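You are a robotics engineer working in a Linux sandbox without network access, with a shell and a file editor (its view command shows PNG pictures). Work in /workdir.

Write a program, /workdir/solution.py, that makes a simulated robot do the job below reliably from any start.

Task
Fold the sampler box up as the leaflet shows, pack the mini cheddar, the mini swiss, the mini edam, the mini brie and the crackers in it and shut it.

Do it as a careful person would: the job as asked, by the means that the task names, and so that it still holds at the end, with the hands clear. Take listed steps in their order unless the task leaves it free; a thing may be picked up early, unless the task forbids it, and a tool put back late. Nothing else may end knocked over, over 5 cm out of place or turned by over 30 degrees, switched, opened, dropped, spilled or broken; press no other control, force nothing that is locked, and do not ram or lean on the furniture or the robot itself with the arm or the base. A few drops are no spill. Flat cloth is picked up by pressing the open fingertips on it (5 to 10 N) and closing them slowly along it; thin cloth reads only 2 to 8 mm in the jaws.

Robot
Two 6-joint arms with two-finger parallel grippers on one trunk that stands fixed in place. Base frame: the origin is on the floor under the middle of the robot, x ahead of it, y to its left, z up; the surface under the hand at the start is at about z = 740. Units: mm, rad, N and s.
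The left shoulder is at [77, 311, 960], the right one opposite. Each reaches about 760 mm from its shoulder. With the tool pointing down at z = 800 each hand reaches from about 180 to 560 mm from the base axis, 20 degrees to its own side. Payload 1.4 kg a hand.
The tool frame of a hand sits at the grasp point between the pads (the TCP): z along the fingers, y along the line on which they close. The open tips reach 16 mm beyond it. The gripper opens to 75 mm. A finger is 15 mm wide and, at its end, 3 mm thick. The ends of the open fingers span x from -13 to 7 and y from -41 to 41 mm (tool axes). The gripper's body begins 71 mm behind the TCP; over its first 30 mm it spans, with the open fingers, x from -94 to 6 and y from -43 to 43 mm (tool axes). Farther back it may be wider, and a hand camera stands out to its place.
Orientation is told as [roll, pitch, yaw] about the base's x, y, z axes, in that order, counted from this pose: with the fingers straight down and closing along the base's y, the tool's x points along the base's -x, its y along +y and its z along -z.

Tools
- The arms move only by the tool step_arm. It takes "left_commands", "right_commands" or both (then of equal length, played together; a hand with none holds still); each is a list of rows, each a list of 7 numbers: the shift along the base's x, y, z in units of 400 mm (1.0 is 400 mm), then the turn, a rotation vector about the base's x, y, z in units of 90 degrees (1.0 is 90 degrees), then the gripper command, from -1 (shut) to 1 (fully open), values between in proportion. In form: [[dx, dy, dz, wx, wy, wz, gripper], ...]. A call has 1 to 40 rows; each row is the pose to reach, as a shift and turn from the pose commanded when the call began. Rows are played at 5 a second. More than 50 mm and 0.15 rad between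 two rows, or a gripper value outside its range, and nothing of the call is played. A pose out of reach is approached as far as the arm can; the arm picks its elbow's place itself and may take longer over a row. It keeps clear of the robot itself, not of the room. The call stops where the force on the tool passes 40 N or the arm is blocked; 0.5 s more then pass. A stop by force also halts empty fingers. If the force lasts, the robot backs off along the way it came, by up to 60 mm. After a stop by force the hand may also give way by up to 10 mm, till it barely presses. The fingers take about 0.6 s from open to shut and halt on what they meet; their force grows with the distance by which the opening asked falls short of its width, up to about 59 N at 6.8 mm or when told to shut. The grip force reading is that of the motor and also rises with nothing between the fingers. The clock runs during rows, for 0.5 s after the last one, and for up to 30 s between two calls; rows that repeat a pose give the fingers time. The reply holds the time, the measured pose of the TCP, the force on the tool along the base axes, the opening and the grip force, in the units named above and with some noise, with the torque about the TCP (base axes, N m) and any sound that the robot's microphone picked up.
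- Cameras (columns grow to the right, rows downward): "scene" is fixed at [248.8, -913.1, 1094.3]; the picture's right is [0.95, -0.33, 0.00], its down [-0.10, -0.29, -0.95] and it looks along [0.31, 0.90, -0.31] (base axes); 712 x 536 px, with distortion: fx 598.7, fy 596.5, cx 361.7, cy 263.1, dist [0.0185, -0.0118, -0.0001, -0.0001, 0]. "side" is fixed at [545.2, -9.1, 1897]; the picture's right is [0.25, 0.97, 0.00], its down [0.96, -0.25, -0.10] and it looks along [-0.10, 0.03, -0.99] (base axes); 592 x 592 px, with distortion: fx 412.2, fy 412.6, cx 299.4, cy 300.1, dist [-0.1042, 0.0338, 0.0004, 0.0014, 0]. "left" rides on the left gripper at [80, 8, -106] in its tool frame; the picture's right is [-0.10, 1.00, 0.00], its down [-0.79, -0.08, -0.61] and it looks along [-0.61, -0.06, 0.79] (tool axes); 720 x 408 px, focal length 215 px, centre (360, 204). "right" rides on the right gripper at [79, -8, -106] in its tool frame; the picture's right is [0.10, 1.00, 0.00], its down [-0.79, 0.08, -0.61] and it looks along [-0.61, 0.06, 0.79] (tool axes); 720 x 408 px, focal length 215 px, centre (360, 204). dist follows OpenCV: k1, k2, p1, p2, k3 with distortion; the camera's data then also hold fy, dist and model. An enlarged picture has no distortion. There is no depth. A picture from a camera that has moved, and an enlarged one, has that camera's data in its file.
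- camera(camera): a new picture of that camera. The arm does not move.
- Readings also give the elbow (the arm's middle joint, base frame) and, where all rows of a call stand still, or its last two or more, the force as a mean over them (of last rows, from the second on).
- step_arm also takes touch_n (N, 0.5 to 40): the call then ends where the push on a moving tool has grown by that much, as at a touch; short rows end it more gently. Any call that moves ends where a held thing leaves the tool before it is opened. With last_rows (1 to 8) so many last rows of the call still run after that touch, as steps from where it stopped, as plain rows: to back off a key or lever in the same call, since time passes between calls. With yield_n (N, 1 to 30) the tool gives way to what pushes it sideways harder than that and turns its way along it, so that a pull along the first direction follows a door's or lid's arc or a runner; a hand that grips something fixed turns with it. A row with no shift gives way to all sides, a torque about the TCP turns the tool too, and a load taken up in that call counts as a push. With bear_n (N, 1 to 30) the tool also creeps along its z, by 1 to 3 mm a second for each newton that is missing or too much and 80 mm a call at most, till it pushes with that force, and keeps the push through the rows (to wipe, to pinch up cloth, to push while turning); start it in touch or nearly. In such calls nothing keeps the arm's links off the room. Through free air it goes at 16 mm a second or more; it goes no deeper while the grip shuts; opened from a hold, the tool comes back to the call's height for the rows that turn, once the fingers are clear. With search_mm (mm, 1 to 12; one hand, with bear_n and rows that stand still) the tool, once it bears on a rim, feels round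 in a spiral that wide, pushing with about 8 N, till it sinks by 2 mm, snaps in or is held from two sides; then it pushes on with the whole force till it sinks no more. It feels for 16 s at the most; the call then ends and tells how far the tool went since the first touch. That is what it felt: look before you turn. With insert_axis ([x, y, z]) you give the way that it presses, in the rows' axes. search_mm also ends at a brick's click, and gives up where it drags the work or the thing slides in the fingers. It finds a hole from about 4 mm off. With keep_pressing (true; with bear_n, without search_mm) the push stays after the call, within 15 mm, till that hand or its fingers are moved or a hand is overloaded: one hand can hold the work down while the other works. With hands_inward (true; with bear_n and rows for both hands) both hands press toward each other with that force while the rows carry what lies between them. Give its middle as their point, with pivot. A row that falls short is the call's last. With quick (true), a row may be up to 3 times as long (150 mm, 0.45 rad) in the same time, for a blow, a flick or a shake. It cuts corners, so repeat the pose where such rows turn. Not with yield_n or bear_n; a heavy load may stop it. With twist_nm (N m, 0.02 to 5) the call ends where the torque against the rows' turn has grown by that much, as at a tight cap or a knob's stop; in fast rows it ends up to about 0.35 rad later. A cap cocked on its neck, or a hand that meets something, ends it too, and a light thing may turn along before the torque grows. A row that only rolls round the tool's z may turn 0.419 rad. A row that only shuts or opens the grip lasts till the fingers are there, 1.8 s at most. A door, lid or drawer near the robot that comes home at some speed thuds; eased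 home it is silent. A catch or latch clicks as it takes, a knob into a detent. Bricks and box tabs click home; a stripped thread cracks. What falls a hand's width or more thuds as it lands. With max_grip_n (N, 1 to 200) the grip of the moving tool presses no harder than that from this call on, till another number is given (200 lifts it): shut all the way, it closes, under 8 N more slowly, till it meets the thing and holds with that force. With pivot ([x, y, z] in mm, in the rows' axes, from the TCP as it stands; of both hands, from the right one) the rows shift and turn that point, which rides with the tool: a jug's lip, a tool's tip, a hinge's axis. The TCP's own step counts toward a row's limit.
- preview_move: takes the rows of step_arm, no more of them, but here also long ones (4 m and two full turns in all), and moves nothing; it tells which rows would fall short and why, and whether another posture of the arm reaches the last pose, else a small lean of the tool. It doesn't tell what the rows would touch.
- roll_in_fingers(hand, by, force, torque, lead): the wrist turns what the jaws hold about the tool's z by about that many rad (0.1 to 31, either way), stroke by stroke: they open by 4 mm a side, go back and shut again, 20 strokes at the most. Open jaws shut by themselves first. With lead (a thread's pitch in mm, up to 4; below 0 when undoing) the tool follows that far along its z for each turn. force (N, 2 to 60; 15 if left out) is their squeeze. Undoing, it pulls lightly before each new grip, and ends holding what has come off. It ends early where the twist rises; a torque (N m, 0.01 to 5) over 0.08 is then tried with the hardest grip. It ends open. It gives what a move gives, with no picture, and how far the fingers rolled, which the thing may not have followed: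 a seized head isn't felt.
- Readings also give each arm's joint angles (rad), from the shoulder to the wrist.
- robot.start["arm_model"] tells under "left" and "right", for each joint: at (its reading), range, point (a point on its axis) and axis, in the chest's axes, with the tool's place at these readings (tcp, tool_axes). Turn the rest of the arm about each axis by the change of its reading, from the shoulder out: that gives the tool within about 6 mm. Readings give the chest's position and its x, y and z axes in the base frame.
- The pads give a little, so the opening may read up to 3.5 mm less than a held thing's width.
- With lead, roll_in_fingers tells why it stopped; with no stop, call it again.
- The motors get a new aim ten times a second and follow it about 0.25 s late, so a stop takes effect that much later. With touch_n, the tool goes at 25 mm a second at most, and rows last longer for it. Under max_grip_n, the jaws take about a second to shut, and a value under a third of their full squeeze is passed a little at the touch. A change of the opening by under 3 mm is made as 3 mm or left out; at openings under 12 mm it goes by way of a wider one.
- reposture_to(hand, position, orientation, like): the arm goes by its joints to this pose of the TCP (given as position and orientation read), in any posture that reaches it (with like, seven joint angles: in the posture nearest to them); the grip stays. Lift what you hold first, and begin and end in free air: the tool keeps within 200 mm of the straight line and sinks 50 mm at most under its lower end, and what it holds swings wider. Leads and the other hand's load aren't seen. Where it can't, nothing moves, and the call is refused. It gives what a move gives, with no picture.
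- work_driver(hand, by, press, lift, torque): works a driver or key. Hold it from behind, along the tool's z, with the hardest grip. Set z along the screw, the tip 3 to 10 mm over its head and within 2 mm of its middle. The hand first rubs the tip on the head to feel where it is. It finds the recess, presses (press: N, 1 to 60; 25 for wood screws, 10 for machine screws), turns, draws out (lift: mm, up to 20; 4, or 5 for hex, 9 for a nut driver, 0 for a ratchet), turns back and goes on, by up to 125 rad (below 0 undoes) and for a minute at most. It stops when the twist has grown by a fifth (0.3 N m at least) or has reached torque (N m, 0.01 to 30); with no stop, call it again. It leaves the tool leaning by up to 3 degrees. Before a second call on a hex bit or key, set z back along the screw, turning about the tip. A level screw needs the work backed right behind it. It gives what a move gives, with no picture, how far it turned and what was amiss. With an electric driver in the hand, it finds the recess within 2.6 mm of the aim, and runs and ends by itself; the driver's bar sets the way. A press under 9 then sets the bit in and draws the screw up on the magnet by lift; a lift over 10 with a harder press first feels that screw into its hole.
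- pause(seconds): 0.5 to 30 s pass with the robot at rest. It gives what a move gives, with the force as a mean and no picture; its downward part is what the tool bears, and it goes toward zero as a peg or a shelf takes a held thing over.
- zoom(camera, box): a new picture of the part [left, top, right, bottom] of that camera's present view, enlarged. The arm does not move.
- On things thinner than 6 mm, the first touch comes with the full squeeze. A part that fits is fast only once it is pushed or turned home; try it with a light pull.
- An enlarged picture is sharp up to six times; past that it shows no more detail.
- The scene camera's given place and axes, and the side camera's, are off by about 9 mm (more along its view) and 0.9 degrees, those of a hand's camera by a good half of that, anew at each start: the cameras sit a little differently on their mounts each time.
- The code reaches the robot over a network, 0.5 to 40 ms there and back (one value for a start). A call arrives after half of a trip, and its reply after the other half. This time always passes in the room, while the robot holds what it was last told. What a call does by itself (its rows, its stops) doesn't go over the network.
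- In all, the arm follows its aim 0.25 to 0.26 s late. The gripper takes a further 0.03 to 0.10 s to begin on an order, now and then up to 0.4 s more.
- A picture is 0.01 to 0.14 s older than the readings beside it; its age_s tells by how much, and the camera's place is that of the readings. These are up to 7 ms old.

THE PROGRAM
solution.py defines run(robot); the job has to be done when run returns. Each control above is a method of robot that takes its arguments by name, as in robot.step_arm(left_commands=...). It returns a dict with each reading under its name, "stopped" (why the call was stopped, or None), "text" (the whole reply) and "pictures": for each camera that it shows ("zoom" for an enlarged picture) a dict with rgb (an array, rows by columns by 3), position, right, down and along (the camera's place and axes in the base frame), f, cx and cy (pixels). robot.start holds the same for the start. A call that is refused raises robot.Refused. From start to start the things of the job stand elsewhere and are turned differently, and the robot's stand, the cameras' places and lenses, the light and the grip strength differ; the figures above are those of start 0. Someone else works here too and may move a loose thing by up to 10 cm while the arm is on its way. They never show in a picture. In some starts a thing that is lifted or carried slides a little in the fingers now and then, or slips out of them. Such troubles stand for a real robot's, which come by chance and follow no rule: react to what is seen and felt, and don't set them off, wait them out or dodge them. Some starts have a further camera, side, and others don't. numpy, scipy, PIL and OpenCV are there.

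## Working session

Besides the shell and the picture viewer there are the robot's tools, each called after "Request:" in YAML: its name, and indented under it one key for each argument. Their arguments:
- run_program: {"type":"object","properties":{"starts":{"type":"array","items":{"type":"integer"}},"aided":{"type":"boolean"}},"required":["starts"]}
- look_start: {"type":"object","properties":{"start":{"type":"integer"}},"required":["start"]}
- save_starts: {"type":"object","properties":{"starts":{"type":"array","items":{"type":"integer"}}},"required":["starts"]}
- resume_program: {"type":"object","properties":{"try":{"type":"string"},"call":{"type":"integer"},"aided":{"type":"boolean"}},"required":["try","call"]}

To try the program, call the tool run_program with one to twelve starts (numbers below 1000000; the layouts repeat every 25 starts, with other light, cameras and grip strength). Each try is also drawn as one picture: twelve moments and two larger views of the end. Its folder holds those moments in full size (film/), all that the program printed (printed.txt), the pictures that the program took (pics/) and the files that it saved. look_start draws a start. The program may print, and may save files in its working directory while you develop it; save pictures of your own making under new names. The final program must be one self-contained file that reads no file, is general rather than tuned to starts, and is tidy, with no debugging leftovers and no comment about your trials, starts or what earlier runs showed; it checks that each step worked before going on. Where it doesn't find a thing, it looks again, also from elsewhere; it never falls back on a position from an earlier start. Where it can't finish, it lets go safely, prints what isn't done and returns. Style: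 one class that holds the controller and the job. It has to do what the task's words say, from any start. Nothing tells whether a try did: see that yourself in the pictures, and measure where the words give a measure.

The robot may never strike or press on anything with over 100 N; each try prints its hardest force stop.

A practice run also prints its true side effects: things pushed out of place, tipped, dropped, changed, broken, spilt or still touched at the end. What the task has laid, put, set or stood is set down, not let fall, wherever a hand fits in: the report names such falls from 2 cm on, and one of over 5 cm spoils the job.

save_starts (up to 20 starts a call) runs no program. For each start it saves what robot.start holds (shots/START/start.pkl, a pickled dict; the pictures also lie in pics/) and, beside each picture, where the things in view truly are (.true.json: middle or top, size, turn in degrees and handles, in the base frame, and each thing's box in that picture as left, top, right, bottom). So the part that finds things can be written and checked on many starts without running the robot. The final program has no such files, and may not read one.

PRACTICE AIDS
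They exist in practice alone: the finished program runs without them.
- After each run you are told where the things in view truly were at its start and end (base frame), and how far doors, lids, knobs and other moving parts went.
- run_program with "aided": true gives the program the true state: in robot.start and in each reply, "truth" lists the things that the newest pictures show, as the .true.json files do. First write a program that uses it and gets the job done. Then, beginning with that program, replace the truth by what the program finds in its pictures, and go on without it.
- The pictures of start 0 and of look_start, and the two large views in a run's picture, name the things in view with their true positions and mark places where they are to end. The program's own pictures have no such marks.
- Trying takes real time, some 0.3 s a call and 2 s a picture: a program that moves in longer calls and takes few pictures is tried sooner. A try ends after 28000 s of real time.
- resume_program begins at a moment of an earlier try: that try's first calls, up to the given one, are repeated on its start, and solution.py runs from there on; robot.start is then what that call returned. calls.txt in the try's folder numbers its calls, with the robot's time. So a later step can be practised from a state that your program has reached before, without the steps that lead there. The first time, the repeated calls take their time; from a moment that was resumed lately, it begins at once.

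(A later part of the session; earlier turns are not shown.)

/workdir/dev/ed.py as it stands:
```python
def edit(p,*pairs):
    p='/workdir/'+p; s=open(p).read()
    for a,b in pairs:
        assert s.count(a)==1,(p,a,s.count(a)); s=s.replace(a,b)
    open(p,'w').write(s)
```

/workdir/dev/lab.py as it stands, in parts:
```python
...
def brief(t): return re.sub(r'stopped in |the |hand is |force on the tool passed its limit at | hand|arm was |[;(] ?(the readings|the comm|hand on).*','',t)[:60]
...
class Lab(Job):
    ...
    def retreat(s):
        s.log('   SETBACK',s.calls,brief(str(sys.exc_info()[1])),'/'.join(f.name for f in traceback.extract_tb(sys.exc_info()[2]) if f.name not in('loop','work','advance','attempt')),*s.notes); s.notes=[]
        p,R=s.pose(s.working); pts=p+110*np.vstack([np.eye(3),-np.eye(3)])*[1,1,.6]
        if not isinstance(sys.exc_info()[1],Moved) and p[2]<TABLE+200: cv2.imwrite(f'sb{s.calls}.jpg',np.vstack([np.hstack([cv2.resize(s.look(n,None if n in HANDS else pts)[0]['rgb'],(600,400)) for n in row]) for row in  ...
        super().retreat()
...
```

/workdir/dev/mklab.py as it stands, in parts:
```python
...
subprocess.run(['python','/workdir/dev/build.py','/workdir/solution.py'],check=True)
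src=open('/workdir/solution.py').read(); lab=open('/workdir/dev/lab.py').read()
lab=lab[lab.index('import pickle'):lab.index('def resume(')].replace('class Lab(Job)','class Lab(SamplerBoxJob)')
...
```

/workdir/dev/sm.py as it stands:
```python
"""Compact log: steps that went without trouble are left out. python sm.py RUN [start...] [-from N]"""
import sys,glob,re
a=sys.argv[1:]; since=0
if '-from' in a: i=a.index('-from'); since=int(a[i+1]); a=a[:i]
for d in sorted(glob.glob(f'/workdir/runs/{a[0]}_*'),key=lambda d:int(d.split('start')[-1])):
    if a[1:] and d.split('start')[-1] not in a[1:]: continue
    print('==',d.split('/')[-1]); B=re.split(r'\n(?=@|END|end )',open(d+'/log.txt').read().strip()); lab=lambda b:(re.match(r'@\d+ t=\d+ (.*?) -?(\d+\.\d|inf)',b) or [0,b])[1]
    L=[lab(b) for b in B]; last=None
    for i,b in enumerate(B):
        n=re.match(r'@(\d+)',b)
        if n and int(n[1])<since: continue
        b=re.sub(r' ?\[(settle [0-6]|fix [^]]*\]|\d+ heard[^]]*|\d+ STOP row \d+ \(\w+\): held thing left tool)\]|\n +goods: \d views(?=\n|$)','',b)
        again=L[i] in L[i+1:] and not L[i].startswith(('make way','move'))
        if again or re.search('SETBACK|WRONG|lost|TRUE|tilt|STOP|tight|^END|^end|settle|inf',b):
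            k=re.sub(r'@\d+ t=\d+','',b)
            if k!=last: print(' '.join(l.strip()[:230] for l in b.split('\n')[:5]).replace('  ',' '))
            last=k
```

```bash
cd /workdir/dev; python sm.py 132 645 649
```

```text
== 132_start645
@178 t=166 move the swiss 4.5 r5.8 pla=[_397_-335____1],gri=[_1__0_14] | r5.7 pla=[_395_-456___-2],gri=[_1__0_14] -> 42.0/52.1/0.2 42.0/46.5/3.4 goods: WRONG swiss [ 2.3 -6.  3.3]
@221 t=213 make way to lift the side- 4.2 r2.1 alo=40,fli=1,pit=30 -> (388,33,170) off [1.5 3. 0.5] goods: WRONG swiss [ 2.3 -6.  3.3]
@262 t=254 lift the side- 1.4 r3.2 alo=80,fli=-1,pit=15 -> (384,32,170) off [-4. -0.8 -0.4] s-=21 nip:45 nip:37 nip:49 goods: WRONG swiss [ 2.3 -6.  3.3]
@311 t=310 fold the side- 1.4 r2.7 alo=80,fli=-1,ske=0,lea=15,pit=30 | l1.4 spo=[20__0],hea=168,pit=-15 -> s-=86 fe-=-36 be-=-36 [settle 10] goods: WRONG swiss [ 2.3 -6.  3.3]
@401 t=381 make way to fold the back ear- 4.6 r2.2 alo=40,fli=1,pit=0 -> goods: WRONG swiss [ 2.3 -6.  3.3]
@436 t=407 fold the front ear- 2.7 l0.9 lea=0,pit=0,fli=-1,ske=0 | r1.2 spo=[__50_-115],hea=144,pit=30 -> fe-=88 goods: WRONG swiss [ 2.3 -6.  3.3]
@510 t=465 fold the back ear- 2.2 r1.0 lea=0,pit=30,fli=-1,ske=0 | l1.1 spo=[_0_20],hea=168,pit=-15 -> be-=84 goods: WRONG swiss [ 2.3 -6.  3.3]
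@590 t=524 make way to fold the back ear+ 4.8 r2.9 alo=40,fli=1,pit=0 -> goods: WRONG swiss [ 2.3 -6.  3.3]
@621 t=548 fold the back ear+ 1.7 r1.1 lea=0,pit=30,fli=1,ske=0 | l2.8 spo=[__0_-20],hea=336,pit=30 -> s+=81 be+=87 goods: WRONG swiss [ 2.3 -6.  3.3]
@695 t=601 fold the front ear+ 1.9 l1.1 lea=10,pit=0,fli=1,ske=-15 | r3.0 spo=[_0_20],hea=72,pit=15 -> fe+=89 goods: WRONG swiss [ 2.3 -6.  3.3]
@773 t=658 make way to lift the inner wall 4.8 l3.7 alo=40,fli=-1,pit=0 -> goods: WRONG swiss [ 2.3 -6.  3.3]
@812 t=686 lift the inner wall 2.6 l1.1 alo=0,fli=1,pit=30 -> inner=9 nip:53 nip:48 goods: WRONG swiss [ 2.3 -6.  3.3]
@849 t=717 lift the inner wall 1.1 l1.1 alo=0,fli=1,pit=30 -> (446,119,181) off [-2.  4.  0.5] inner=14 nip:48 nip:47 goods: WRONG swiss [ 2.3 -6.  3.3]
@890 t=751 make way to raise the front wall 4.8 l3.4 alo=40,fli=-1,pit=0 -> goods: WRONG swiss [ 2.3 -6.  3.3]
@917 t=771 raise the front wall 3.8 l3.1 alo=15,fli=1,lea=35,pit=0 | r2.6 spo=[_0_40],hea=192,pit=30 -> (425,108,181) off [ 0. -4.  0.2] front=35 inner=19 goods: WRONG swiss [ 2.3 -6.  3.3]
@983 t=820 crease the wall's top 3.7 l2.1 alo=15,fli=1,pit=15 -> (431,99,180) off [ 6. -9. -0.6] front=25 inner=14 top=50 goods: WRONG swiss [ 2.3 -6.  3.3]
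@1028 t=850 roll the front wall 3.4 l2.7 alo=25,fli=1,lea=45,pit=0 | r2.1 spo=[25_60],hea=168,pit=30 -> front=90 inner=100 s+=88 top=80 goods: WRONG swiss [ 2.3 -6.  3.3]
@1134 t=917 lift the wing- 1.7 r1.9 alo=312,fli=1,pit=0 -> w-=22 nip:46 nip:30 nip:41 goods: WRONG swiss [ 2.3 -6.  3.3]
@1177 t=961 fold the wing- 1.8 r1.0 alo=266,fli=1,ske=0,lea=5,pit=0 | l1.3 spo=[_55_216],hea=288,pit=-15 -> w-=92 goods: WRONG swiss [ 2.3 -6.  3.3]
@1251 t=1018 make way to lift the wing+ 4.8 l3.9 alo=0,fli=1,pit=0 -> goods: WRONG swiss [ 2.3 -6.  3.3]
@1282 t=1053 lift the wing+ 1.2 r2.0 alo=312,fli=1,pit=0 -> w+=18 nip:45 nip:41 goods: WRONG swiss [ 2.3 -6.  3.3]
@1315 t=1097 fold the wing+ 1.2 l0.9 alo=220,fli=-1,ske=0,lea=28,pit=30 | r2.2 spo=[-20_321],hea=192,pit=30 -> (455,110,179) off [ 3.5 2. -0.4] w+=98 goods: WRONG swiss [ 2.3 -6.  3.3]
@1397 t=1164 make way to lift the flap 4.8 l3.8 alo=0,fli=1,pit=0 -> goods: WRONG swiss [ 2.3 -6.  3.3]
@1432 t=1188 lift the flap 3.6 r3.9 alo=32,fli=-1,pit=0 -> (425,106,180) off [ 0. -4.3 0. ] flap=19 nip:52 nip:41 goods: WRONG swiss [ 2.3 -6.  3.3]
@1465 t=1216 fold the flap 3.6 r3.8 alo=0,fli=-1,ske=0,lea=28,pit=0 | l2.8 spo=[__0_196],hea=0,pit=30 -> flap=57 w+=63 TRUE w+=98 goods: WRONG swiss [ 2.3 -6.  3.3]
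@1519 t=1260 fold the wing+ 1.0 r0.9 alo=312,fli=1,ske=0,lea=28,pit=30 | l1.6 spo=[-20_216],hea=48,pit=30 -> TRUE w+=101 goods: WRONG swiss [ 2.3 -6.  3.3]
@1605 t=1319 fold the wing+ 0.7 r0.8 alo=266,fli=-1,ske=0,lea=28,pit=-15 | l1.3 spo=[-20_181],hea=336,pit=30 -> w+=102 goods: WRONG swiss [ 2.3 -6.  3.3]
@1689 t=1389 make way to raise the lid 4.8 l4.2 alo=0,fli=1,pit=0 -> goods: WRONG swiss [ 2.3 -6.  3.3]
@1720 t=1411 raise the lid 3.8 r1.1 fli=1,pit=0,alo=270 | l1.2 spo=[50__0],hea=120,pit=0 -> back=10 flap=50 TRUE (426,72,180) goods: WRONG swiss [ 2.3 -6.  3.3]
@1819 t=1502 fold the back wall 3.6 r1.9 alo=0,fli=-1,ske=0,lea=45,pit=0 | l1.3 spo=[__0_-70],hea=0,pit=15 -> back=32 goods: 5 views crackers off 13 WRONG swiss [6.3 1. 1.3] WRONG crackers [17.3 4.8 -3.7]
@1901 t=1568 make way to pack 4.8 l4.3 alo=0,fli=1,pit=0 -> flap=56 goods: crackers off 13 WRONG swiss [6.3 1. 1.3]
@1944 t=1590 move the crackers 3.5 r1.7 pla=[_620_-333____3],gri=[-1_41__0] | r2.1 pla=[_492_-384___-2],gri=[-1_41__0] -> 44.8/44.8/0.1 42.7/42.0/1.6 44.1/43.8/0.1 42.0/41.3/3.6 goods: WRONG swiss [6.3 1. 1.3] WRONG crackers [ 6.6 7. -0.7]
@1999 t=1632 pack the crackers 4.1 r3.4 pla=[_492_-384___-2],gri=[-1_23__0] | r1.8 pla=[360_-29___3],gri=[-1_23__0] -> 45.1/45.5/0.8 43.0/42.7/1.0 44.5/44.1/0.1 42.4/44.1/0.0 43.8/43.8/0.1 41.7/41.3/3.6 goods: crackers off 14 WRONG swiss [6.3 1. 1.3] WRONG crackers [ 5.2 -12.4 -0.5]
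@2053 t=1675 fetch the edam 3.5 l4.6 goa=[529_312___2],han=[35__0] -> goods: WRONG swiss [6.3 0. 1.3] WRONG crackers [ 5.6 -11.8  1.4]
@2077 t=1703 pack the edam 4.3 l4.0 pla=[529_309___2],gri=[_-1_-15_-14] | l2.0 pla=[360__68___3],gri=[_-1_-15_-14] -> (401,19,180) off [ 0. -2.7 0. ] TRUE (400,21,180) [settle 9] 42.0/46.5/8.0 42.0/46.5/4.5 goods: crackers off 13 WRONG swiss [6.3 0. 1.3] WRONG crackers [ 5.6 -27.5 -2.6]
@2124 t=1740 pack the swiss 3.7 r2.9 pla=[_399_-450___-2],gri=[_1_33_14] | r1.3 pla=[442__65___6],gri=[_1_33_14] -> 42.0/57.7/1.8 42.0/57.7/1.6 41.7/51.4/1.1 41.7/48.6/1.5 41.4/46.2/7.8 41.4/46.2/5.8 goods: WRONG crackers [ 6.6 -31.1 -2.6]
@2181 t=1792 move the brie 4.0 l2.7 pla=[573_524___2],gri=[-1_33_14] | l3.9 pla=[551_395___2],gri=[-1_33_14] -> 44.0/56.0/0.8 44.0/48.3/3.6 goods: WRONG crackers [ 7.6 -33.1  1.4]
@2221 t=1822 pack the brie 3.7 l4.3 pla=[547_394___2],gri=[__1__33_-14] | l1.3 pla=[442_-30___6],gri=[__1__33_-14] SETBACK 2229 brie has moved pack/carry/arrive/confirm/confirm -> goods: crackers off 20 brie off 97 WRONG crackers [ 5.4 -11.2  1.6]
@2235 t=1838 pack the brie 2.9 l4.3 pla=[455_427___2],gri=[__1__33_-14] | l1.3 pla=[442_-28___6],gri=[__1__33_-14] -> 44.0/60.5/2.0 44.0/60.5/1.4 43.7/57.4/0.1 43.7/47.9/5.9 goods: crackers off 20 brie off 8 WRONG brie [ 4.1 -8.5 15.4] WRONG crackers [ 6.2 -31.1 -2.6]
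@2290 t=1888 pack the cheddar 4.3 l3.8 pla=[470_523___2],gri=[1_0_0] | l1.6 pla=[411__20___6],gri=[1_0_0] -> 36.0/47.9/0.1 36.0/39.9/5.7 goods: brie off 18 WRONG brie [ 5.1 -27.7  9.4] WRONG crackers [ 10.2 -36.3 -6.6]
@2337 t=1928 shut the lid 3.4 r1.5 alo=62,fli=-1,ske=0,lea=55,pit=20 | l3.3 til=38,spi=315,ske=0 | l1.1 alo=-50,fli=1,pit=0,lea=36 | r4.6 til=38,spi=180,ske=0 -> back=92 lid=87 flap=27 w+=117 w-=35 TRUE flap=86
end t=2021 calls=2475 cpu=274 mb=289
== 132_start649
@65 t=63 lift the side- 2.0 l1.9 alo=-80,fli=1,pit=0 -> s-=18 [settle 7] nip:52 nip:49
@233 t=209 move the brie 3.7 l2.9 pla=[576_158___2],gri=[-1_33_14] | l4.3 pla=[479_436___2],gri=[-1_33_14] -> 44.0/60.5/1.1 44.0/60.5/1.0 43.7/48.5/0.3 43.7/48.0/5.8 goods: WRONG edam [2. 6.1 2. ]
@937 t=779 lift the inner wall 3.1 l1.0 alo=22,fli=1,pit=15 -> inner=9 nip:58 nip:52
@1085 t=903 crease the wall's top 3.9 l2.5 alo=15,fli=1,pit=15 -> (425,105,178) off [ -8. -13.  -1.4] front=26 top=50 goods: cheddar off 7 WRONG cheddar [2. 7.2 0. ]
@1240 t=1008 lift the wing- 1.8 r2.5 alo=312,fli=-1,pit=0 -> w-=16 nip:47 nip:41 goods: WRONG cheddar [ 3.  4.2 -10. ]
@1441 t=1198 make way to fold the wing+ 4.8 l3.3 alo=0,fli=1,pit=0 -> goods: WRONG cheddar [6. 2.2 2. ]
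@1858 t=1534 make way to pack 4.8 l3.9 alo=0,fli=1,pit=0 -> goods: WRONG brie [ 1.5 7.4 -4. ]
@1897 t=1564 pack the crackers 4.2 r2.7 pla=[_552_-467____0],gri=[_1_12__0] | r1.8 pla=[359_-29___6],gri=[_1_12__0] -> 44.8/44.6/0.1 42.7/42.2/2.8 45.2/45.1/0.1 43.1/42.5/1.4 44.5/44.4/0.0 42.4/42.0/2.5 44.0/43.9/0.0 41.9/41.5/3.5 goods: WRONG brie [ 1.5 6.4 -4. ]
@2100 t=1739 move the cheddar 3.8 l2.0 pla=[608_277__-1],gri=[_-1_-30___0] | l2.4 pla=[499_277___2],gri=[_-1_-30___0] -> 36.0/48.5/0.0 36.0/40.1/2.4 goods: WRONG edam [ 3.2 7.5 -0.1]
@2150 t=1786 pack the cheddar 4.2 l4.2 pla=[499_277___2],gri=[1_0_0] | l1.5 pla=[412__18___6],gri=[1_0_0] -> 36.0/49.2/0.1 36.0/39.8/7.0 goods: WRONG edam [ 2.7 7.5 -0.1]
@2191 t=1822 shut the lid 2.0 r1.6 alo=62,fli=-1,ske=0,lea=45,pit=0 | l2.6 til=48,spi=0,ske=0 | l1.8 alo=-50,fli=1,pit=8,lea=36 | r4.6 til=38,spi=180,ske=0 -> (404,53,187) off [ 3.5 33.5 7. ] back=91 lid=89 flap=24 be+=78 w+=81 be-=81 w-=30 TRUE flap=87 TRUE be+=90 TRUE w+=95 TRUE (402,51,187)
end t=1935 calls=2368 cpu=329 mb=316
```

```bash
cd /workdir; python - <<'EOF'
import sys; sys.path.insert(0,'dev')
from ed import edit
edit('dev/lab.py',("for row in (s.fixed,HANDS)]","for row in ((s.fixed*2)[:2],HANDS)]"))
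EOF
for r in 131 125 111 105; do echo "run $r"; grep -h SETBACK runs/${r}_*/log.txt | sed -E 's/^ +SETBACK [0-9]+ //; s/ \[.*//; s/[0-9.]+\/[0-9.]+\/[0-9.]+//g; s/row [0-9]+ \(\w+\): //' | awk '{$1=$1};1' | cut -c1-90 | sort | uniq -c | sort -rn | head -12; done
for d in runs/131_* runs/132_*; do echo $d $(grep -m1 survey $d/log.txt); done; cat dev/mv.py
```

```text
run 131
      8 held thing left tool pack/carry/set_down/travel/play
      2 held thing left tool pack/carry/follow/follow/play
      1 swiss has slipped pack/carry/set_down
      1 swiss has moved bring_box/set_aside/relocate/carry/arrive/confirm/confirm
      1 held thing left tool pack/relocate/carry/set_down/travel/play
      1 held off its way pack/carry/approach/approach
      1 held off its way fold/follow/follow
      1 edam has moved bring_box/set_aside/relocate/carry/arrive/confirm/confirm
      1 crackers has moved pack/carry/arrive/confirm/confirm
      1 box has moved pack/carry/set_down/confirm/confirm
      1 54 N fold_ear/begin/approach/approach/settle/follow/follow/play
      1 43 N lift/follow/follow/play nip:26
run 125
     13 crackers was missed pack/carry/grasp
      9 crackers was missed bring_box/set_aside/relocate/carry/grasp
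      3 held off its way fold/follow/follow
      2 swiss has moved bring_box/set_aside/relocate/carry/arrive/confirm/confirm
      2 40 N roll/seat/follow/follow/play
      1 swiss has slipped pack/carry/set_down
      1 swiss has moved pack/carry/arrive/confirm/confirm
      1 held thing left tool pack/carry/set_down/travel/play
      1 held thing left tool pack/carry/follow/follow/play
      1 held thing left tool bring_box/set_aside/relocate/carry/set_down/travel/play
      1 crackers has moved pack/carry/arrive/confirm/confirm
      1 cheddar has moved set_aside/relocate/carry/arrive/confirm/confirm
run 111
      9 crackers was missed pack/relocate/carry/grasp
      5 held off its way roll/follow/follow
      3 no way to fold front ear+
      3 arm has no room for its move prop/follow/follow/play
      2 held off its way fold/follow/follow
      2 40 N roll/follow/follow/play
      1 swiss was missed pack/carry/grasp
      1 swiss has slipped pack/carry/set_down
      1 held thing left tool pack/relocate/carry/follow/follow/play
      1 cheddar has moved bring_box/set_aside/relocate/carry/arrive/confirm/confirm
      1 brie has slipped pack/carry/set_down
      1 brie has slipped bring_box/set_aside/relocate/carry/set_down
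run 105
      3 held off its way roll/follow/follow
      2 held off its way fold/follow/follow
      1 swiss has moved pack/carry/arrive/confirm/confirm
      1 held thing left tool pack/relocate/carry/set_down/settle/follow/follow/play
      1 cheddar has slipped pack/carry/set_down
      1 brie has moved pack/relocate/carry/arrive/confirm/confirm
      1 brie has moved pack/carry/arrive/confirm/confirm
      1 box has moved bring_box/shift/begin/arrive/confirm/confirm
      1 blocked bring_box/shift/follow/follow/play
      1 arm has no room for its move fold/settle/follow/follow/play
      1 40 N roll/follow/follow/play
      1 40 N lift/follow/follow/play nip:46
runs/131_start602 survey t=66 (434,175,171) table 266.0 gains
runs/131_start604 survey t=68 (394,33,165) table 210.0 gains
runs/131_start607 survey t=67 (479,11,174) table 262.0 gains
runs/131_start611 survey t=69 (415,7,193) table 250.0 gains
runs/131_start612 survey t=68 (376,130,195) table 214.0 gains
runs/131_start613 survey t=67 (450,6,156) table 254.0 gains
runs/131_start614 survey t=68 (469,-7,165) table 262.0 gains
runs/131_start615 survey t=66 (306,70,157) table 154.0 gains
runs/131_start616 survey t=68 (477,37,167) table 306.0 gains
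runs/131_start618 survey t=65 (450,100,175) table 250.0 gains
runs/132_start625 survey t=65 (456,6,149) table 274.0 gains
runs/132_start628 survey t=68 (438,-64,194) table 254.0 gains
runs/132_start642 survey t=64 (494,-55,2) table 254.0 gains
runs/132_start644 survey t=67 (508,-7,156) table 250.0 gains
runs/132_start645 survey t=67 (456,152,154) table 246.0 gains
runs/132_start647 survey t=65 (413,-24,174) table 254.0 gains
runs/132_start648 survey t=66 (475,50,160) table 266.0 gains
runs/132_start649 survey t=61 (373,-16,198) table 218.0 gains
import sys; sys.path.insert(0,'/workdir/dev')
from lab import *
run,h,a,b=sys.argv[1],sys.argv[2],int(sys.argv[3]),int(sys.argv[4])
d=sorted(glob.glob(f'/workdir/runs/{run}*'),key=len)[0]
c=offline(sorted(glob.glob(d+'/state*.pkl'),key=os.path.getmtime)[-1])
for m in records(d+'/moves.pkl'):
    if a<=m['n']<=b:
        A,o=frame_at(m['place']); x=m[h]; arm=c.arms[h]; q=x['q']+arm.offset+FLEX_PER_NM*gravity_torque(arm,x['q'])
        p,R=x['pose'] if 'pose' in x else forward(arm,q)[:2]; tips=[(p+R@[0,s*x['gap']/2,15]-o)@A for s in (1,-1)]
        i=lambda v:','.join('%.0f'%u for u in v); print(m['n'],*map(i,tips),'z',i(100*R[:,2]@A),'F',i(x['F']@A),'push',i(x['push'][:3]@A),'trim',i(10*np.degrees(x['trim'])),'gap %.0f'%x['gap'])
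```

```bash
cd /workdir; sed -n 60,225p src/rig.py
```

```text
        return tool @ R, p + tool @ t

    def look(self, name, points=None, margin=12):
        """A picture and its camera's pose; with points, an enlarged one that frames them."""
        pose = self.camera_pose(name)
        if points is None:
            picture = self.call("camera", camera=name)["pictures"][name]
        else:
            size = np.array(self.cameras[name]["rgb"].shape[1::-1], float)
            uv = project(self.cameras[name], pose, np.asarray(points))
            low, high = np.clip(uv.min(0) - margin, 0, size), np.clip(uv.max(0) + margin, 0, size)
            half = size * np.clip(((high - low) / size).max(), 1 / 6, 1) / 2
            centre = np.clip((low + high) / 2, half, size - half)
            picture = self.call("zoom", camera=name, box=[int(v) for v in np.r_[centre - half, centre + half]])["pictures"]["zoom"]
        return {**picture, "rgb": (picture["rgb"] * self.gains[name]).astype(np.float32)}, pose

    # ---- control

    def call(self, name, **arguments):
        try:
            reply = getattr(self.robot, name)(**arguments)
        except self.robot.Refused as refusal:
            raise Setback(str(refusal)) from refusal
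        if "left_position" in reply:
            self.reply = reply
        self.clicked |= bool(re.search("heard.*click", reply["text"]))
        return reply

    def has_lost_load(self):
        if self.carrying and self.squeeze(self.working) < 1:
            self.call("pause", seconds=0.7)
        return bool(self.carrying) and self.squeeze(self.working) < 1

    def anchor(self, h, q):
        """After a stop the robot's commanded pose is known only roughly; this sets it afresh, to a posture."""
        p, R = forward(self.nominal[h], q)[:2]
        self.call("reposture_to", hand=h, position=p.tolist(), orientation=Rotation.from_matrix(R @ DOWN).as_euler("xyz").tolist(),
                  like=np.insert(q, 2, 0).tolist())
        self.command[h] = q
        self.adrift.discard(h)

    def commands_for(self, h, path, pushes=None):
        """Joint commands that lead the true joints along path against friction and give the pushes."""
        arm, here = self.arms[h], self.joints(h)
        weight = gravity_torque(arm, path)
        leads = []
        for q in path:
            moving = np.abs(q - here) > rad(0.08)
            self.leads[h] = np.where(moving, np.sign(q - here), 0.7 * self.leads[h])
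            here = np.where(moving, q, here)
            leads.append(self.leads[h])
        commands = (path - arm.offset - FLEX_PER_NM * weight + self.trim[h]
                    + np.array(leads) * (self.bands[h] + BAND_PER_NM * np.abs(weight) + PLAY)
                    + (0 if pushes is None else push_offsets(arm, path, pushes)))
        commands[:-1] += HURRY * np.diff(path, axis=0)
        return np.clip(commands, arm.range[:, 0] + 0.01, arm.range[:, 1] - 0.01)

    def learn(self, h, before, most=7.0, unloaded=False):
        """Take from the last move what the joints need beyond their friction, up to a force of most (N)."""
        arm, q = self.arms[h], self.read_joints(h)
        band = self.bands[h] + BAND_PER_NM * np.abs(gravity_torque(arm, q))
        stretch = 1 + GAIN * FLEX_PER_NM
        drive = self.command[h] - q - (push_offsets(arm, q, self.pushes[h]) + self.trim[h]) / stretch
        way = np.sign(self.leads[h]) * ((q - before) * self.leads[h] > rad(0.15))
        surplus = np.where(way != 0, drive - way * band, drive - np.clip(drive, -band, band))
        if unloaded:
            self.bands[h] = np.clip(self.bands[h] + 0.15 * way * surplus, 0.5 * BAND, 2 * BAND)
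        p, _, points, axes = forward(arm, q)
        limit = most * norm(np.cross(axes, p - points)) / 1000 / GAIN + rad(0.5)
        self.trim[h] = np.clip(self.trim[h] + 0.75 * stretch * surplus, -limit, limit)

    def play(self, plans, hold=0, **options):
        """Play {hand: (joint commands, openings)} in step, with hold more rows at the end."""
        count = max(len(q) for q, _ in plans.values())
        todo = {h: np.c_[q, np.broadcast_to(gaps, len(q))][np.minimum(np.arange(count + hold), len(q) - 1)]
                for h, (q, gaps) in plans.items()}
        for _ in range(30):
            todo, arguments = self.split_rows(todo), {}
            for h, rows in todo.items():
                (p0, R0), (p, R) = (forward(self.nominal[h], q)[:2] for q in (self.command[h], rows[:40, :6]))
                arguments[h + "_commands"] = np.c_[(p - p0) / 400, running_turns(R @ R0.T) / (np.pi / 2),
                                                   np.clip(rows[:40, 6] / 37.5 - 1, -1, 1)].tolist()
            if "short" in self.call("preview_move", **arguments)["text"]:
                raise Setback("the arm has no room for its move")
            stopped, played = self.call("step_arm", **arguments, **options)["stopped"], len(p)
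            if stopped:
                played = min(int(re.search(r"row (\d+)|$", stopped).group(1) or played), played) - 1
            for h, rows in todo.items():
                self.command[h], self.opening[h] = rows[max(played - 1, 0), :6], rows[max(played - 1, 0), 6]
                todo[h] = rows[played:]
            if stopped:
                # A stop cancels the lead of both hands. Card that slips from the fingers, or holds them up, is no reason to give up.
                wanted, self.command, self.adrift = self.command, {h: self.read_joints(h) for h in HANDS}, set(HANDS)
                blocked = "blocked" in stopped and played == len(p) - 1 and any(self.pushes[h].any() for h in todo)
                if not (blocked or "left the tool" in stopped) or self.has_lost_load():
                    self.pushes, self.trim = ({h: np.zeros(6) for h in HANDS} for _ in range(2))
                    raise Setback(stopped)
                for h in set(HANDS) - set(todo):
                    if self.pushes[h].any():
                        self.play({h: (wanted[h][None], self.opening[h])}, 1)
                for h in todo if blocked else ():
                    todo[h], self.pushes[h] = todo[h][1:], np.zeros(6)
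            if not any(map(len, todo.values())):
                return
        raise Setback("the arm keeps stopping")

    def split_rows(self, todo):
        table = {h: np.vstack([np.r_[self.command[h], self.opening[h]], rows]) for h, rows in todo.items()}
        parts = 1
        for h, rows in table.items():
            p, R = forward(self.arms[h], rows[:, :6])[:2]
            turns = norm(turn_of(R[1:] @ R[:-1].transpose(0, 2, 1)))
            parts = np.maximum(parts, np.ceil(np.maximum(norm(np.diff(p, axis=0)) / 45, turns / 0.14)))
        times = np.concatenate([i + np.arange(1, n + 1) / n for i, n in enumerate(parts)])
        return {h: np.array([np.interp(times, np.arange(len(rows)), c) for c in rows.T]).T for h, rows in table.items()}

    def joint_line(self, h, start, goal):
        p, R = forward(self.arms[h], np.linspace(start, goal, 9))[:2]
        span = max(norm(np.diff(p, axis=0)).max() / 32, norm(turn_of(R[1:] @ R[:-1].transpose(0, 2, 1))).max() / 0.125)
        return np.linspace(start, goal, int(8 * span) + 2)[1:]

    def path_for(self, h, keys):
        """Joint angles, pushes and openings that lead from the present pose through the keys."""
        (p, R), gap, push = self.pose(h), self.opening[h], self.pushes[h]
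        rows = []
        for k in keys:
            start, spin = p + R @ k.offset, turn_of(k.R @ R.T)
            count = int(max(1, norm(k.tip - start) / k.step, norm(spin) / 0.1, norm((k.push - push)[:3]) / 7) + 0.7)
            for u in np.arange(1, count + 1) / count:
                axes = turn(spin * u) @ R
                rows.append((start + (k.tip - start) * u - axes @ k.offset, axes, gap + (k.opening - gap) * u, push + (k.push - push) * u))
            p, R, gap, push = k.tip - k.R @ k.offset, k.R, k.opening, k.push
        p, R, gaps, pushes = map(np.array, zip(*rows))
        return inverse(self.arms[h], p, R)[0], pushes, gaps

    def follow(self, strokes, hold=0, every=0, unloaded=False, most=7.0, patience=0, wary=True, **options):
        """Lead hands through their keys; with every, correct the lead after each so many rows and wait for a late hand."""
        paths = {h: self.path_for(h, keys) for h, keys in strokes.items()}
        count = max(len(path[0]) for path in paths.values())
        for rows in np.array_split(np.arange(count), -(-count // every) if every else 1):
            for _ in range(1 + patience):
                plans, aims, before = {}, {}, {h: self.read_joints(h) for h in paths}
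                for h, path in paths.items():
                    q, pushes, gaps = (part[np.minimum(rows, len(part) - 1)] for part in path)
                    plans[h], self.pushes[h] = (self.commands_for(h, q, pushes), gaps), pushes[-1]
                    aims[h] = forward(self.arms[h], q[-1])[0]
                self.play(plans, hold * (rows[-1] == count - 1), **options)
                for h in paths if every else ():
                    self.learn(h, before[h], most, unloaded)
                misses = np.array([self.pose(h)[0] - aims[h] for h in paths])
                # A hand that is held up would strike the table when it comes free.
                if norm(misses).max() < 4.5 or misses[:, 2].max() > 12:
                    break
                rows = rows[-1:]
            if patience and wary and (norm(misses).max() > 20 or misses[:, 2].max() > 12):
                raise Setback("the hand is held off its way")

    def settle(self, h, k, tolerance=1.0, tries=4, unloaded=True, most=7.0):
        """Take out what friction has left of the way to a key; a hand that has shot past it is sent only part of the way back."""
        miss = np.zeros(3)
        for _ in range(tries):
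            before, miss = miss, self.miss(h, k)
            if norm(miss) < tolerance:
                break
            overshot = miss @ before < 0 and norm(miss) > 3
            self.follow({h: [raised(k, 0, 0.6 * overshot * miss, k.step)]}, 1, 8, unloaded, most)
```

```bash
cd /workdir/dev; echo 644; python mv.py 132_start644 l 166 184; echo 648; python mv.py 132_start648 l 172 203; echo 642; python mv.py 132_start642 r 140 181; echo 625; python mv.py 132_start625 r 72 99
```

```text
644
648
642
625Traceback (most recent call last):
  File "/workdir/dev/mv.py", line 8, in <module>
    A,o=frame_at(m['place']); x=m[h]; arm=c.arms[h]; q=x['q']+arm.offset+FLEX_PER_NM*gravity_torque(arm,x['q'])
                                ~^^^
KeyError: 'l'
Traceback (most recent call last):
  File "/workdir/dev/mv.py", line 8, in <module>
    A,o=frame_at(m['place']); x=m[h]; arm=c.arms[h]; q=x['q']+arm.offset+FLEX_PER_NM*gravity_torque(arm,x['q'])
                                ~^^^
KeyError: 'l'
Traceback (most recent call last):
  File "/workdir/dev/mv.py", line 8, in <module>
    A,o=frame_at(m['place']); x=m[h]; arm=c.arms[h]; q=x['q']+arm.offset+FLEX_PER_NM*gravity_torque(arm,x['q'])
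                                ~^^^
KeyError: 'r'
Traceback (most recent call last):
  File "/workdir/dev/mv.py", line 8, in <module>
    A,o=frame_at(m['place']); x=m[h]; arm=c.arms[h]; q=x['q']+arm.offset+FLEX_PER_NM*gravity_torque(arm,x['q'])
                                ~^^^
KeyError: 'r'
```

```bash
cd /workdir; grep -n "def " src/strokes.py; sed -n 1,125p src/strokes.py
```

```text
19:    def crease(self, name, along=0.0):
25:    def edge_key(self, name, edge, angles, R, gap, touch, force, depth, clear=0.0, step=6.0, slope=0.0):
36:    def pin_options(self, h, panel, spots, blocks, force=24.0):
38:        def family(spot, heading, pitch):
48:    def pinned(self, strokes, panel, spots, cost=None):
56:    def lift_options(self, h, name):
61:        def reach(angle):
65:        def family(along, flip, pitch):
68:            def pose(angle, lift, force, outer_force, gap=None, since=0, **more):
74:            def nip(since, angles):
83:        def cost(along):
92:    def plan_lift(self, name):
95:    def fold_options(self, h, name, top):
100:        def need(angle):
104:        def family(along, flip, skew, lean, pitch):
108:            def pose(angle, force, **more):
123:    def plan_fold(self, name, top):
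130:    def ear_options(self, h, name, top):
136:        def family(lean, pitch, flip, skew):
140:            def pose(angle, wall, clear, force=0.0, step=6.0):
145:            def pinch(angle, gap, **more):
159:    def plan_ear(self, name, top):
163:    def raise_options(self, h):
168:        def family(along, flip, lean, pitch):
169:            def pose(front, bend, force, clear=0, step=10):
182:    def crease_options(self, h):
187:        def family(along, flip, pitch):
188:            def pose(front, lean, gap, back=0.0, force=0.0, **more):
202:    def astride_key(self, along, flip, pitch, height, gap=3 * CARD, force=0.0, **more):
206:    def seating_keys(self, *choice):
211:    def roll_options(self, h):
215:        def family(along, flip, lean, pitch):
216:            def pose(front, over, reach, inward=0.0, down=0.0, clear=0.0, **more):
232:    def seat_options(self, h):
233:        def family(along, flip, pitch):
240:    def press_options(self, h):
242:        def family(along, flip, skew):
250:    def plan_alone(self, strokes):
253:    def plan_front(self, strokes):
257:    def prop_options(self, h, wing, top):
261:        def family(flip, pitch, along):
262:            def pose(back, gap=3, **more):
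274:    def plan_prop(self, top):
278:    def swing_options(self, h, top, release):
283:        def family(along, flip, skew, lean, pitch):
286:            def pose(back, lid, clear=0.0):
299:    def plan_swing(self):
303:    def tuck_options(self, h, start):
307:        def family(along, flip, pitch, lean):
308:            def on_lid(lid, flap, behind, slant, gap=75, clear=0.0, push=0.0, step=6.0):
313:            def on_flap(lid, flap, reach, force, clear, slant=lean):
328:    def brace_options(self, h, wall, along, start=90, lid=60):
332:        def family(tilt, spin, skew):
333:            def pose(angle, clear=0.0, push=0.0, step=4):
345:    def plan_shut(self):
357:    def shift_options(self, h, wall, places):
361:        def family(along, flip, pitch):
362:            def astride(place, gap, **more):
375:    def standing_walls(self):
378:    def plan_shift(self, places):
381:    def supposing(self, **fields):
389:    def grasp_options(self, h, name, places, grips=None, keep=40):
396:        def family(place, grip):
405:    def graspable(self, h, name, places, grips=None):
408:    def plan_move(self, name, places):
418:    def fetch_options(self, h, name, goals):
425:        def family(goal, hand):
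from planner import *

# Panels that begin flat on the table: their length, and the stretch of their crease where the fingers fit.
FLAT_FOLDS = {"side": (53.3, (-80, 80)), "wing": (45.0, (220, 312)), "flap": (44.5, (-65, 65)), "inner": (51.3, (-22, 22))}
CREASE_MOMENT = 265.0
LIFT_TOP = 48.0
CREASED, TUCKED = 105.0, 108.0
# Rolling the front wall: its angle, the inner wall's angle to it, the finger's reach along that, the push inward and down.
# At the end the tabs scrape along the floor, so the fingers go down to them.
ROLLING = [(0, 0, 30, 0, 0), (48, 76, 30, 3, 2), (60, 82, 30, 3, 2), (72, 80, 30, 4, 1), (82, 75, 31, 5, 1), (90, 72, 33, 6, 1),
           (90, 85, 35, 4, 3), (90, 100, 37, 2, 5), (90, 112, 38, 2, 5), (90, 125, 40, 2, 6), (90, 137, 44, 3, 7), (90, 147, 49, 3, 7),
           (90, 155, 53, 3, 5), (90, 164, 51, 3, 0), (90, 172, 49, 3, -2)]
FLIPS, PITCHES = spread((1, -1)), (-15, 0, 15, 30)


class Strokes(Planner):
    # ---- strokes on the box

    def crease(self, name, along=0.0):
        """A point on a crease, the way out along the unfolded panel and the way that the panel folds."""
        panel = PANELS[name]
        R, t = self.frames()[panel.parent]
        return t + apply(R, panel.point + np.abs(panel.axis) * along), R @ panel.out, R[:, 2]

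    def edge_key(self, name, edge, angles, R, gap, touch, force, depth, clear=0.0, step=6.0, slope=0.0):
        """The finger, reaching depth past a point on a panel's edge, pushes on its outer face."""
        axes, origin = self.frames(**angles)[name]
        normal, radial = axes[..., 2], axes @ PANELS[name].out
        across, corner = np.cross(radial, normal), origin + apply(axes, edge - UP * CARD / 2)
        down = apply(turn(across * rad(-slope)), unit(R[..., 2] - across * dot(R[..., 2], across)))
        by_tip = dot(down, normal) > 0
        down, facing = np.where(by_tip, -radial, down), np.where(by_tip, normal, np.cross(down, across))
        slant = np.maximum(np.arccos(np.clip(dot(facing, normal), -1, 1)) - rad(25), 0)
        return key(corner + depth * down - clear * facing, R, gap, force * (normal - np.tan(slant) * radial), step, touch, angles)

    def pin_options(self, h, panel, spots, blocks, force=24.0):
        """The open fingers hold a panel down on the table."""
        def family(spot, heading, pitch):
            R, point = hand_axes(AHEAD, pitch=pitch, skew=heading), self.spot(panel, spot[:, :1], spot[:, 1:], 2.5)
            on = key(point, R, 65, touch=(low_corner(pitch), 0))
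            return [raised(on, 65), raised(on, 6), raised(on, -1, step=4), key(point, R, 65, -force * UP, touch=(low_corner(pitch), 0))]

        spots = {spot: cost for spot, cost in spots.items() if self.spot(panel, *spot)[0] > self.table[0][0] + 40}
        choices = {"spot": spots, "heading": spread(range(0, 360, 24)), "pitch": spread(PITCHES, 0.008)}
        flat = [name for name, (axes, _) in self.frames().items() if name in ("base", "lid", "back", "front", "top") and axes[2, 2] > 0.99]
        return self.options(h, family, choices, flat, blocks=self.obstacles() + blocks, keep=200, need=7)

    def pinned(self, strokes, panel, spots, cost=None):
        """The best stroke of either hand, with the other hand holding a panel down."""
        plans = []
        for h in HANDS:
            options = strokes(h)
            plans.append(self.best_pair(options, options and self.pin_options(OTHER[h], panel, spots, self.swept(options[0].keys)), cost))
        return best_plan(plans)

    def lift_options(self, h, name):
        """One fingertip holds the card down by a crease, the other nips the panel's edge and lifts it, twice."""
        length, stretch = FLAT_FOLDS[name.strip("+-")]
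        (_, out, up), inside, wide = self.crease(name), 12.0, length + 22

        def reach(angle):
            outward, upward = inside + length * cos(angle) + 0.5 * sin(angle), length * sin(angle) - 0.5 * cos(angle) - 2.5
            return outward * out + upward * up, np.degrees(np.arctan2(upward, outward))

        def family(along, flip, pitch):
            inner = self.crease(name, along)[0] - inside * out + 2.5 * up

            def pose(angle, lift, force, outer_force, gap=None, since=0, **more):
                span, slope = reach(angle)
                R = hand_axes(out, reach(since)[1] - reach(0)[1] - slope + 2 * (outer_force > 0), pitch, flip)
                return key(inner + lift * up, R, gap or norm(span), -(force + outer_force) * up, touch=(low_corner(pitch), -flip),
                           angles={name: angle}, couple=np.cross(span, -outer_force * up), **more)

            def nip(since, angles):
                return ([pose(0, 0, 22, 5, wide), pose(0, 0, 22, 5, opening=0)]
                        + [pose(a, 0, 28, -ramp(a, since, since + 15) * CREASE_MOMENT / length, since=since, opening=0) for a in angles]
                        + [pose(angles[-1] / 2, 0, 15, 0, since=since, opening=0), pose(angles[-1] / 2, 0, 4, 0, wide, since)])

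            return ([pose(0, 65, 0, 0, wide), pose(0, 6, 0, 0, wide, step=10), pose(0, -2, 0, 0, wide, step=3)]
                    + nip(0, (1.5, 3, 5, 7, 9, 12, 15, 18, 22)) + nip(6, np.r_[8, 10, 13, 17, np.linspace(22, LIFT_TOP, 5)])
                    + [pose(LIFT_TOP / 2, 65, 0, 0, wide, 6, step=18)])

        def cost(along):
            """The inner finger needs the table under it, and the outer one must not catch on the table's edge."""
            hinge, edge = self.crease(name, along)[0][0], self.table[0][0]
            caught = hinge + (length + 18) * out[0] < edge < hinge + length * out[0] + 6
            return 0.001 * abs(along) + 2.5 * caught + 5 * (hinge - inside * out[0] < edge + 8)

        choices = {"along": {along: cost(along) for along in np.linspace(*stretch, 5)}, "flip": FLIPS, "pitch": spread(PITCHES, 0.03)}
        return self.options(h, family, choices, (name, PANELS[name].parent, "front"))

    def plan_lift(self, name):
        return self.plan_alone(lambda h: self.lift_options(h, name))

    def fold_options(self, h, name, top):
        """A pad under a lifted edge pushes the panel over to top degrees and eases it back."""
        length, stretch = FLAT_FOLDS[name.strip("+-")]
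        panel, start, out = PANELS[name], self.angles[name], self.outward(name)

        def need(angle):
            """The force that the crease takes, and more where a side's ears meet the floor."""
            return 5.2 * ramp(angle, start, max(start + 12, 2.2 * start - 25)) + (name in SIDES) * (0.8 * (angle > 60) + 0.45 * max(angle - 131, 0))

        def family(along, flip, skew, lean, pitch):
            edge = panel.point + np.abs(panel.axis) * along + length * panel.out
            depth = np.clip((length * sin(start) - 2) / cos(lean), 4, 10)

            def pose(angle, force, **more):
                R = hand_axes(out, lean + (np.clip(lean, 0, 12) - lean) * ramp(angle, 60, 130), pitch, flip, skew)
                return self.edge_key(name, edge, {name: angle}, R, 75 - 33 * ramp(angle, 45, 90), (low_corner(pitch), flip), force,
                                     depth + (10 - depth) * ramp(angle + lean, 75, 100), **more)

            near = raised(pose(start, 0, clear=9), 9 * sin(lean), out * (2 + depth * sin(np.maximum(lean, 0))), 10)
            away = raised(pose(rest_angle(top) + 4, 0, clear=3), 12, step=8)
            angles = np.maximum.accumulate([start + 6, start + 14, 40, 55, 70, *np.linspace(90, top, 6)])
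            return ([raised(near, 65), near, pose(start, 0, step=4)] + [pose(angle, need(angle)) for angle in angles]
                    + [pose(0.85 * top, 2, step=10), pose(0.7 * top, 0.5, step=10), away, raised(away, 40)])

        choices = {"along": spread(np.linspace(*stretch, 5), 0.001), "flip": FLIPS, "skew": spread((-15, 0, 15), 0.06),
                   "lean": spread((-5, 5, 15, 28), 0.03, 28), "pitch": spread(PITCHES, 0.012)}
        return self.options(h, family, choices, (name,))

    def plan_fold(self, name, top):
        panel = PANELS[name]
        middle, along = ACROSS * 251 * (panel.parent == "lid"), np.abs(panel.axis)
```

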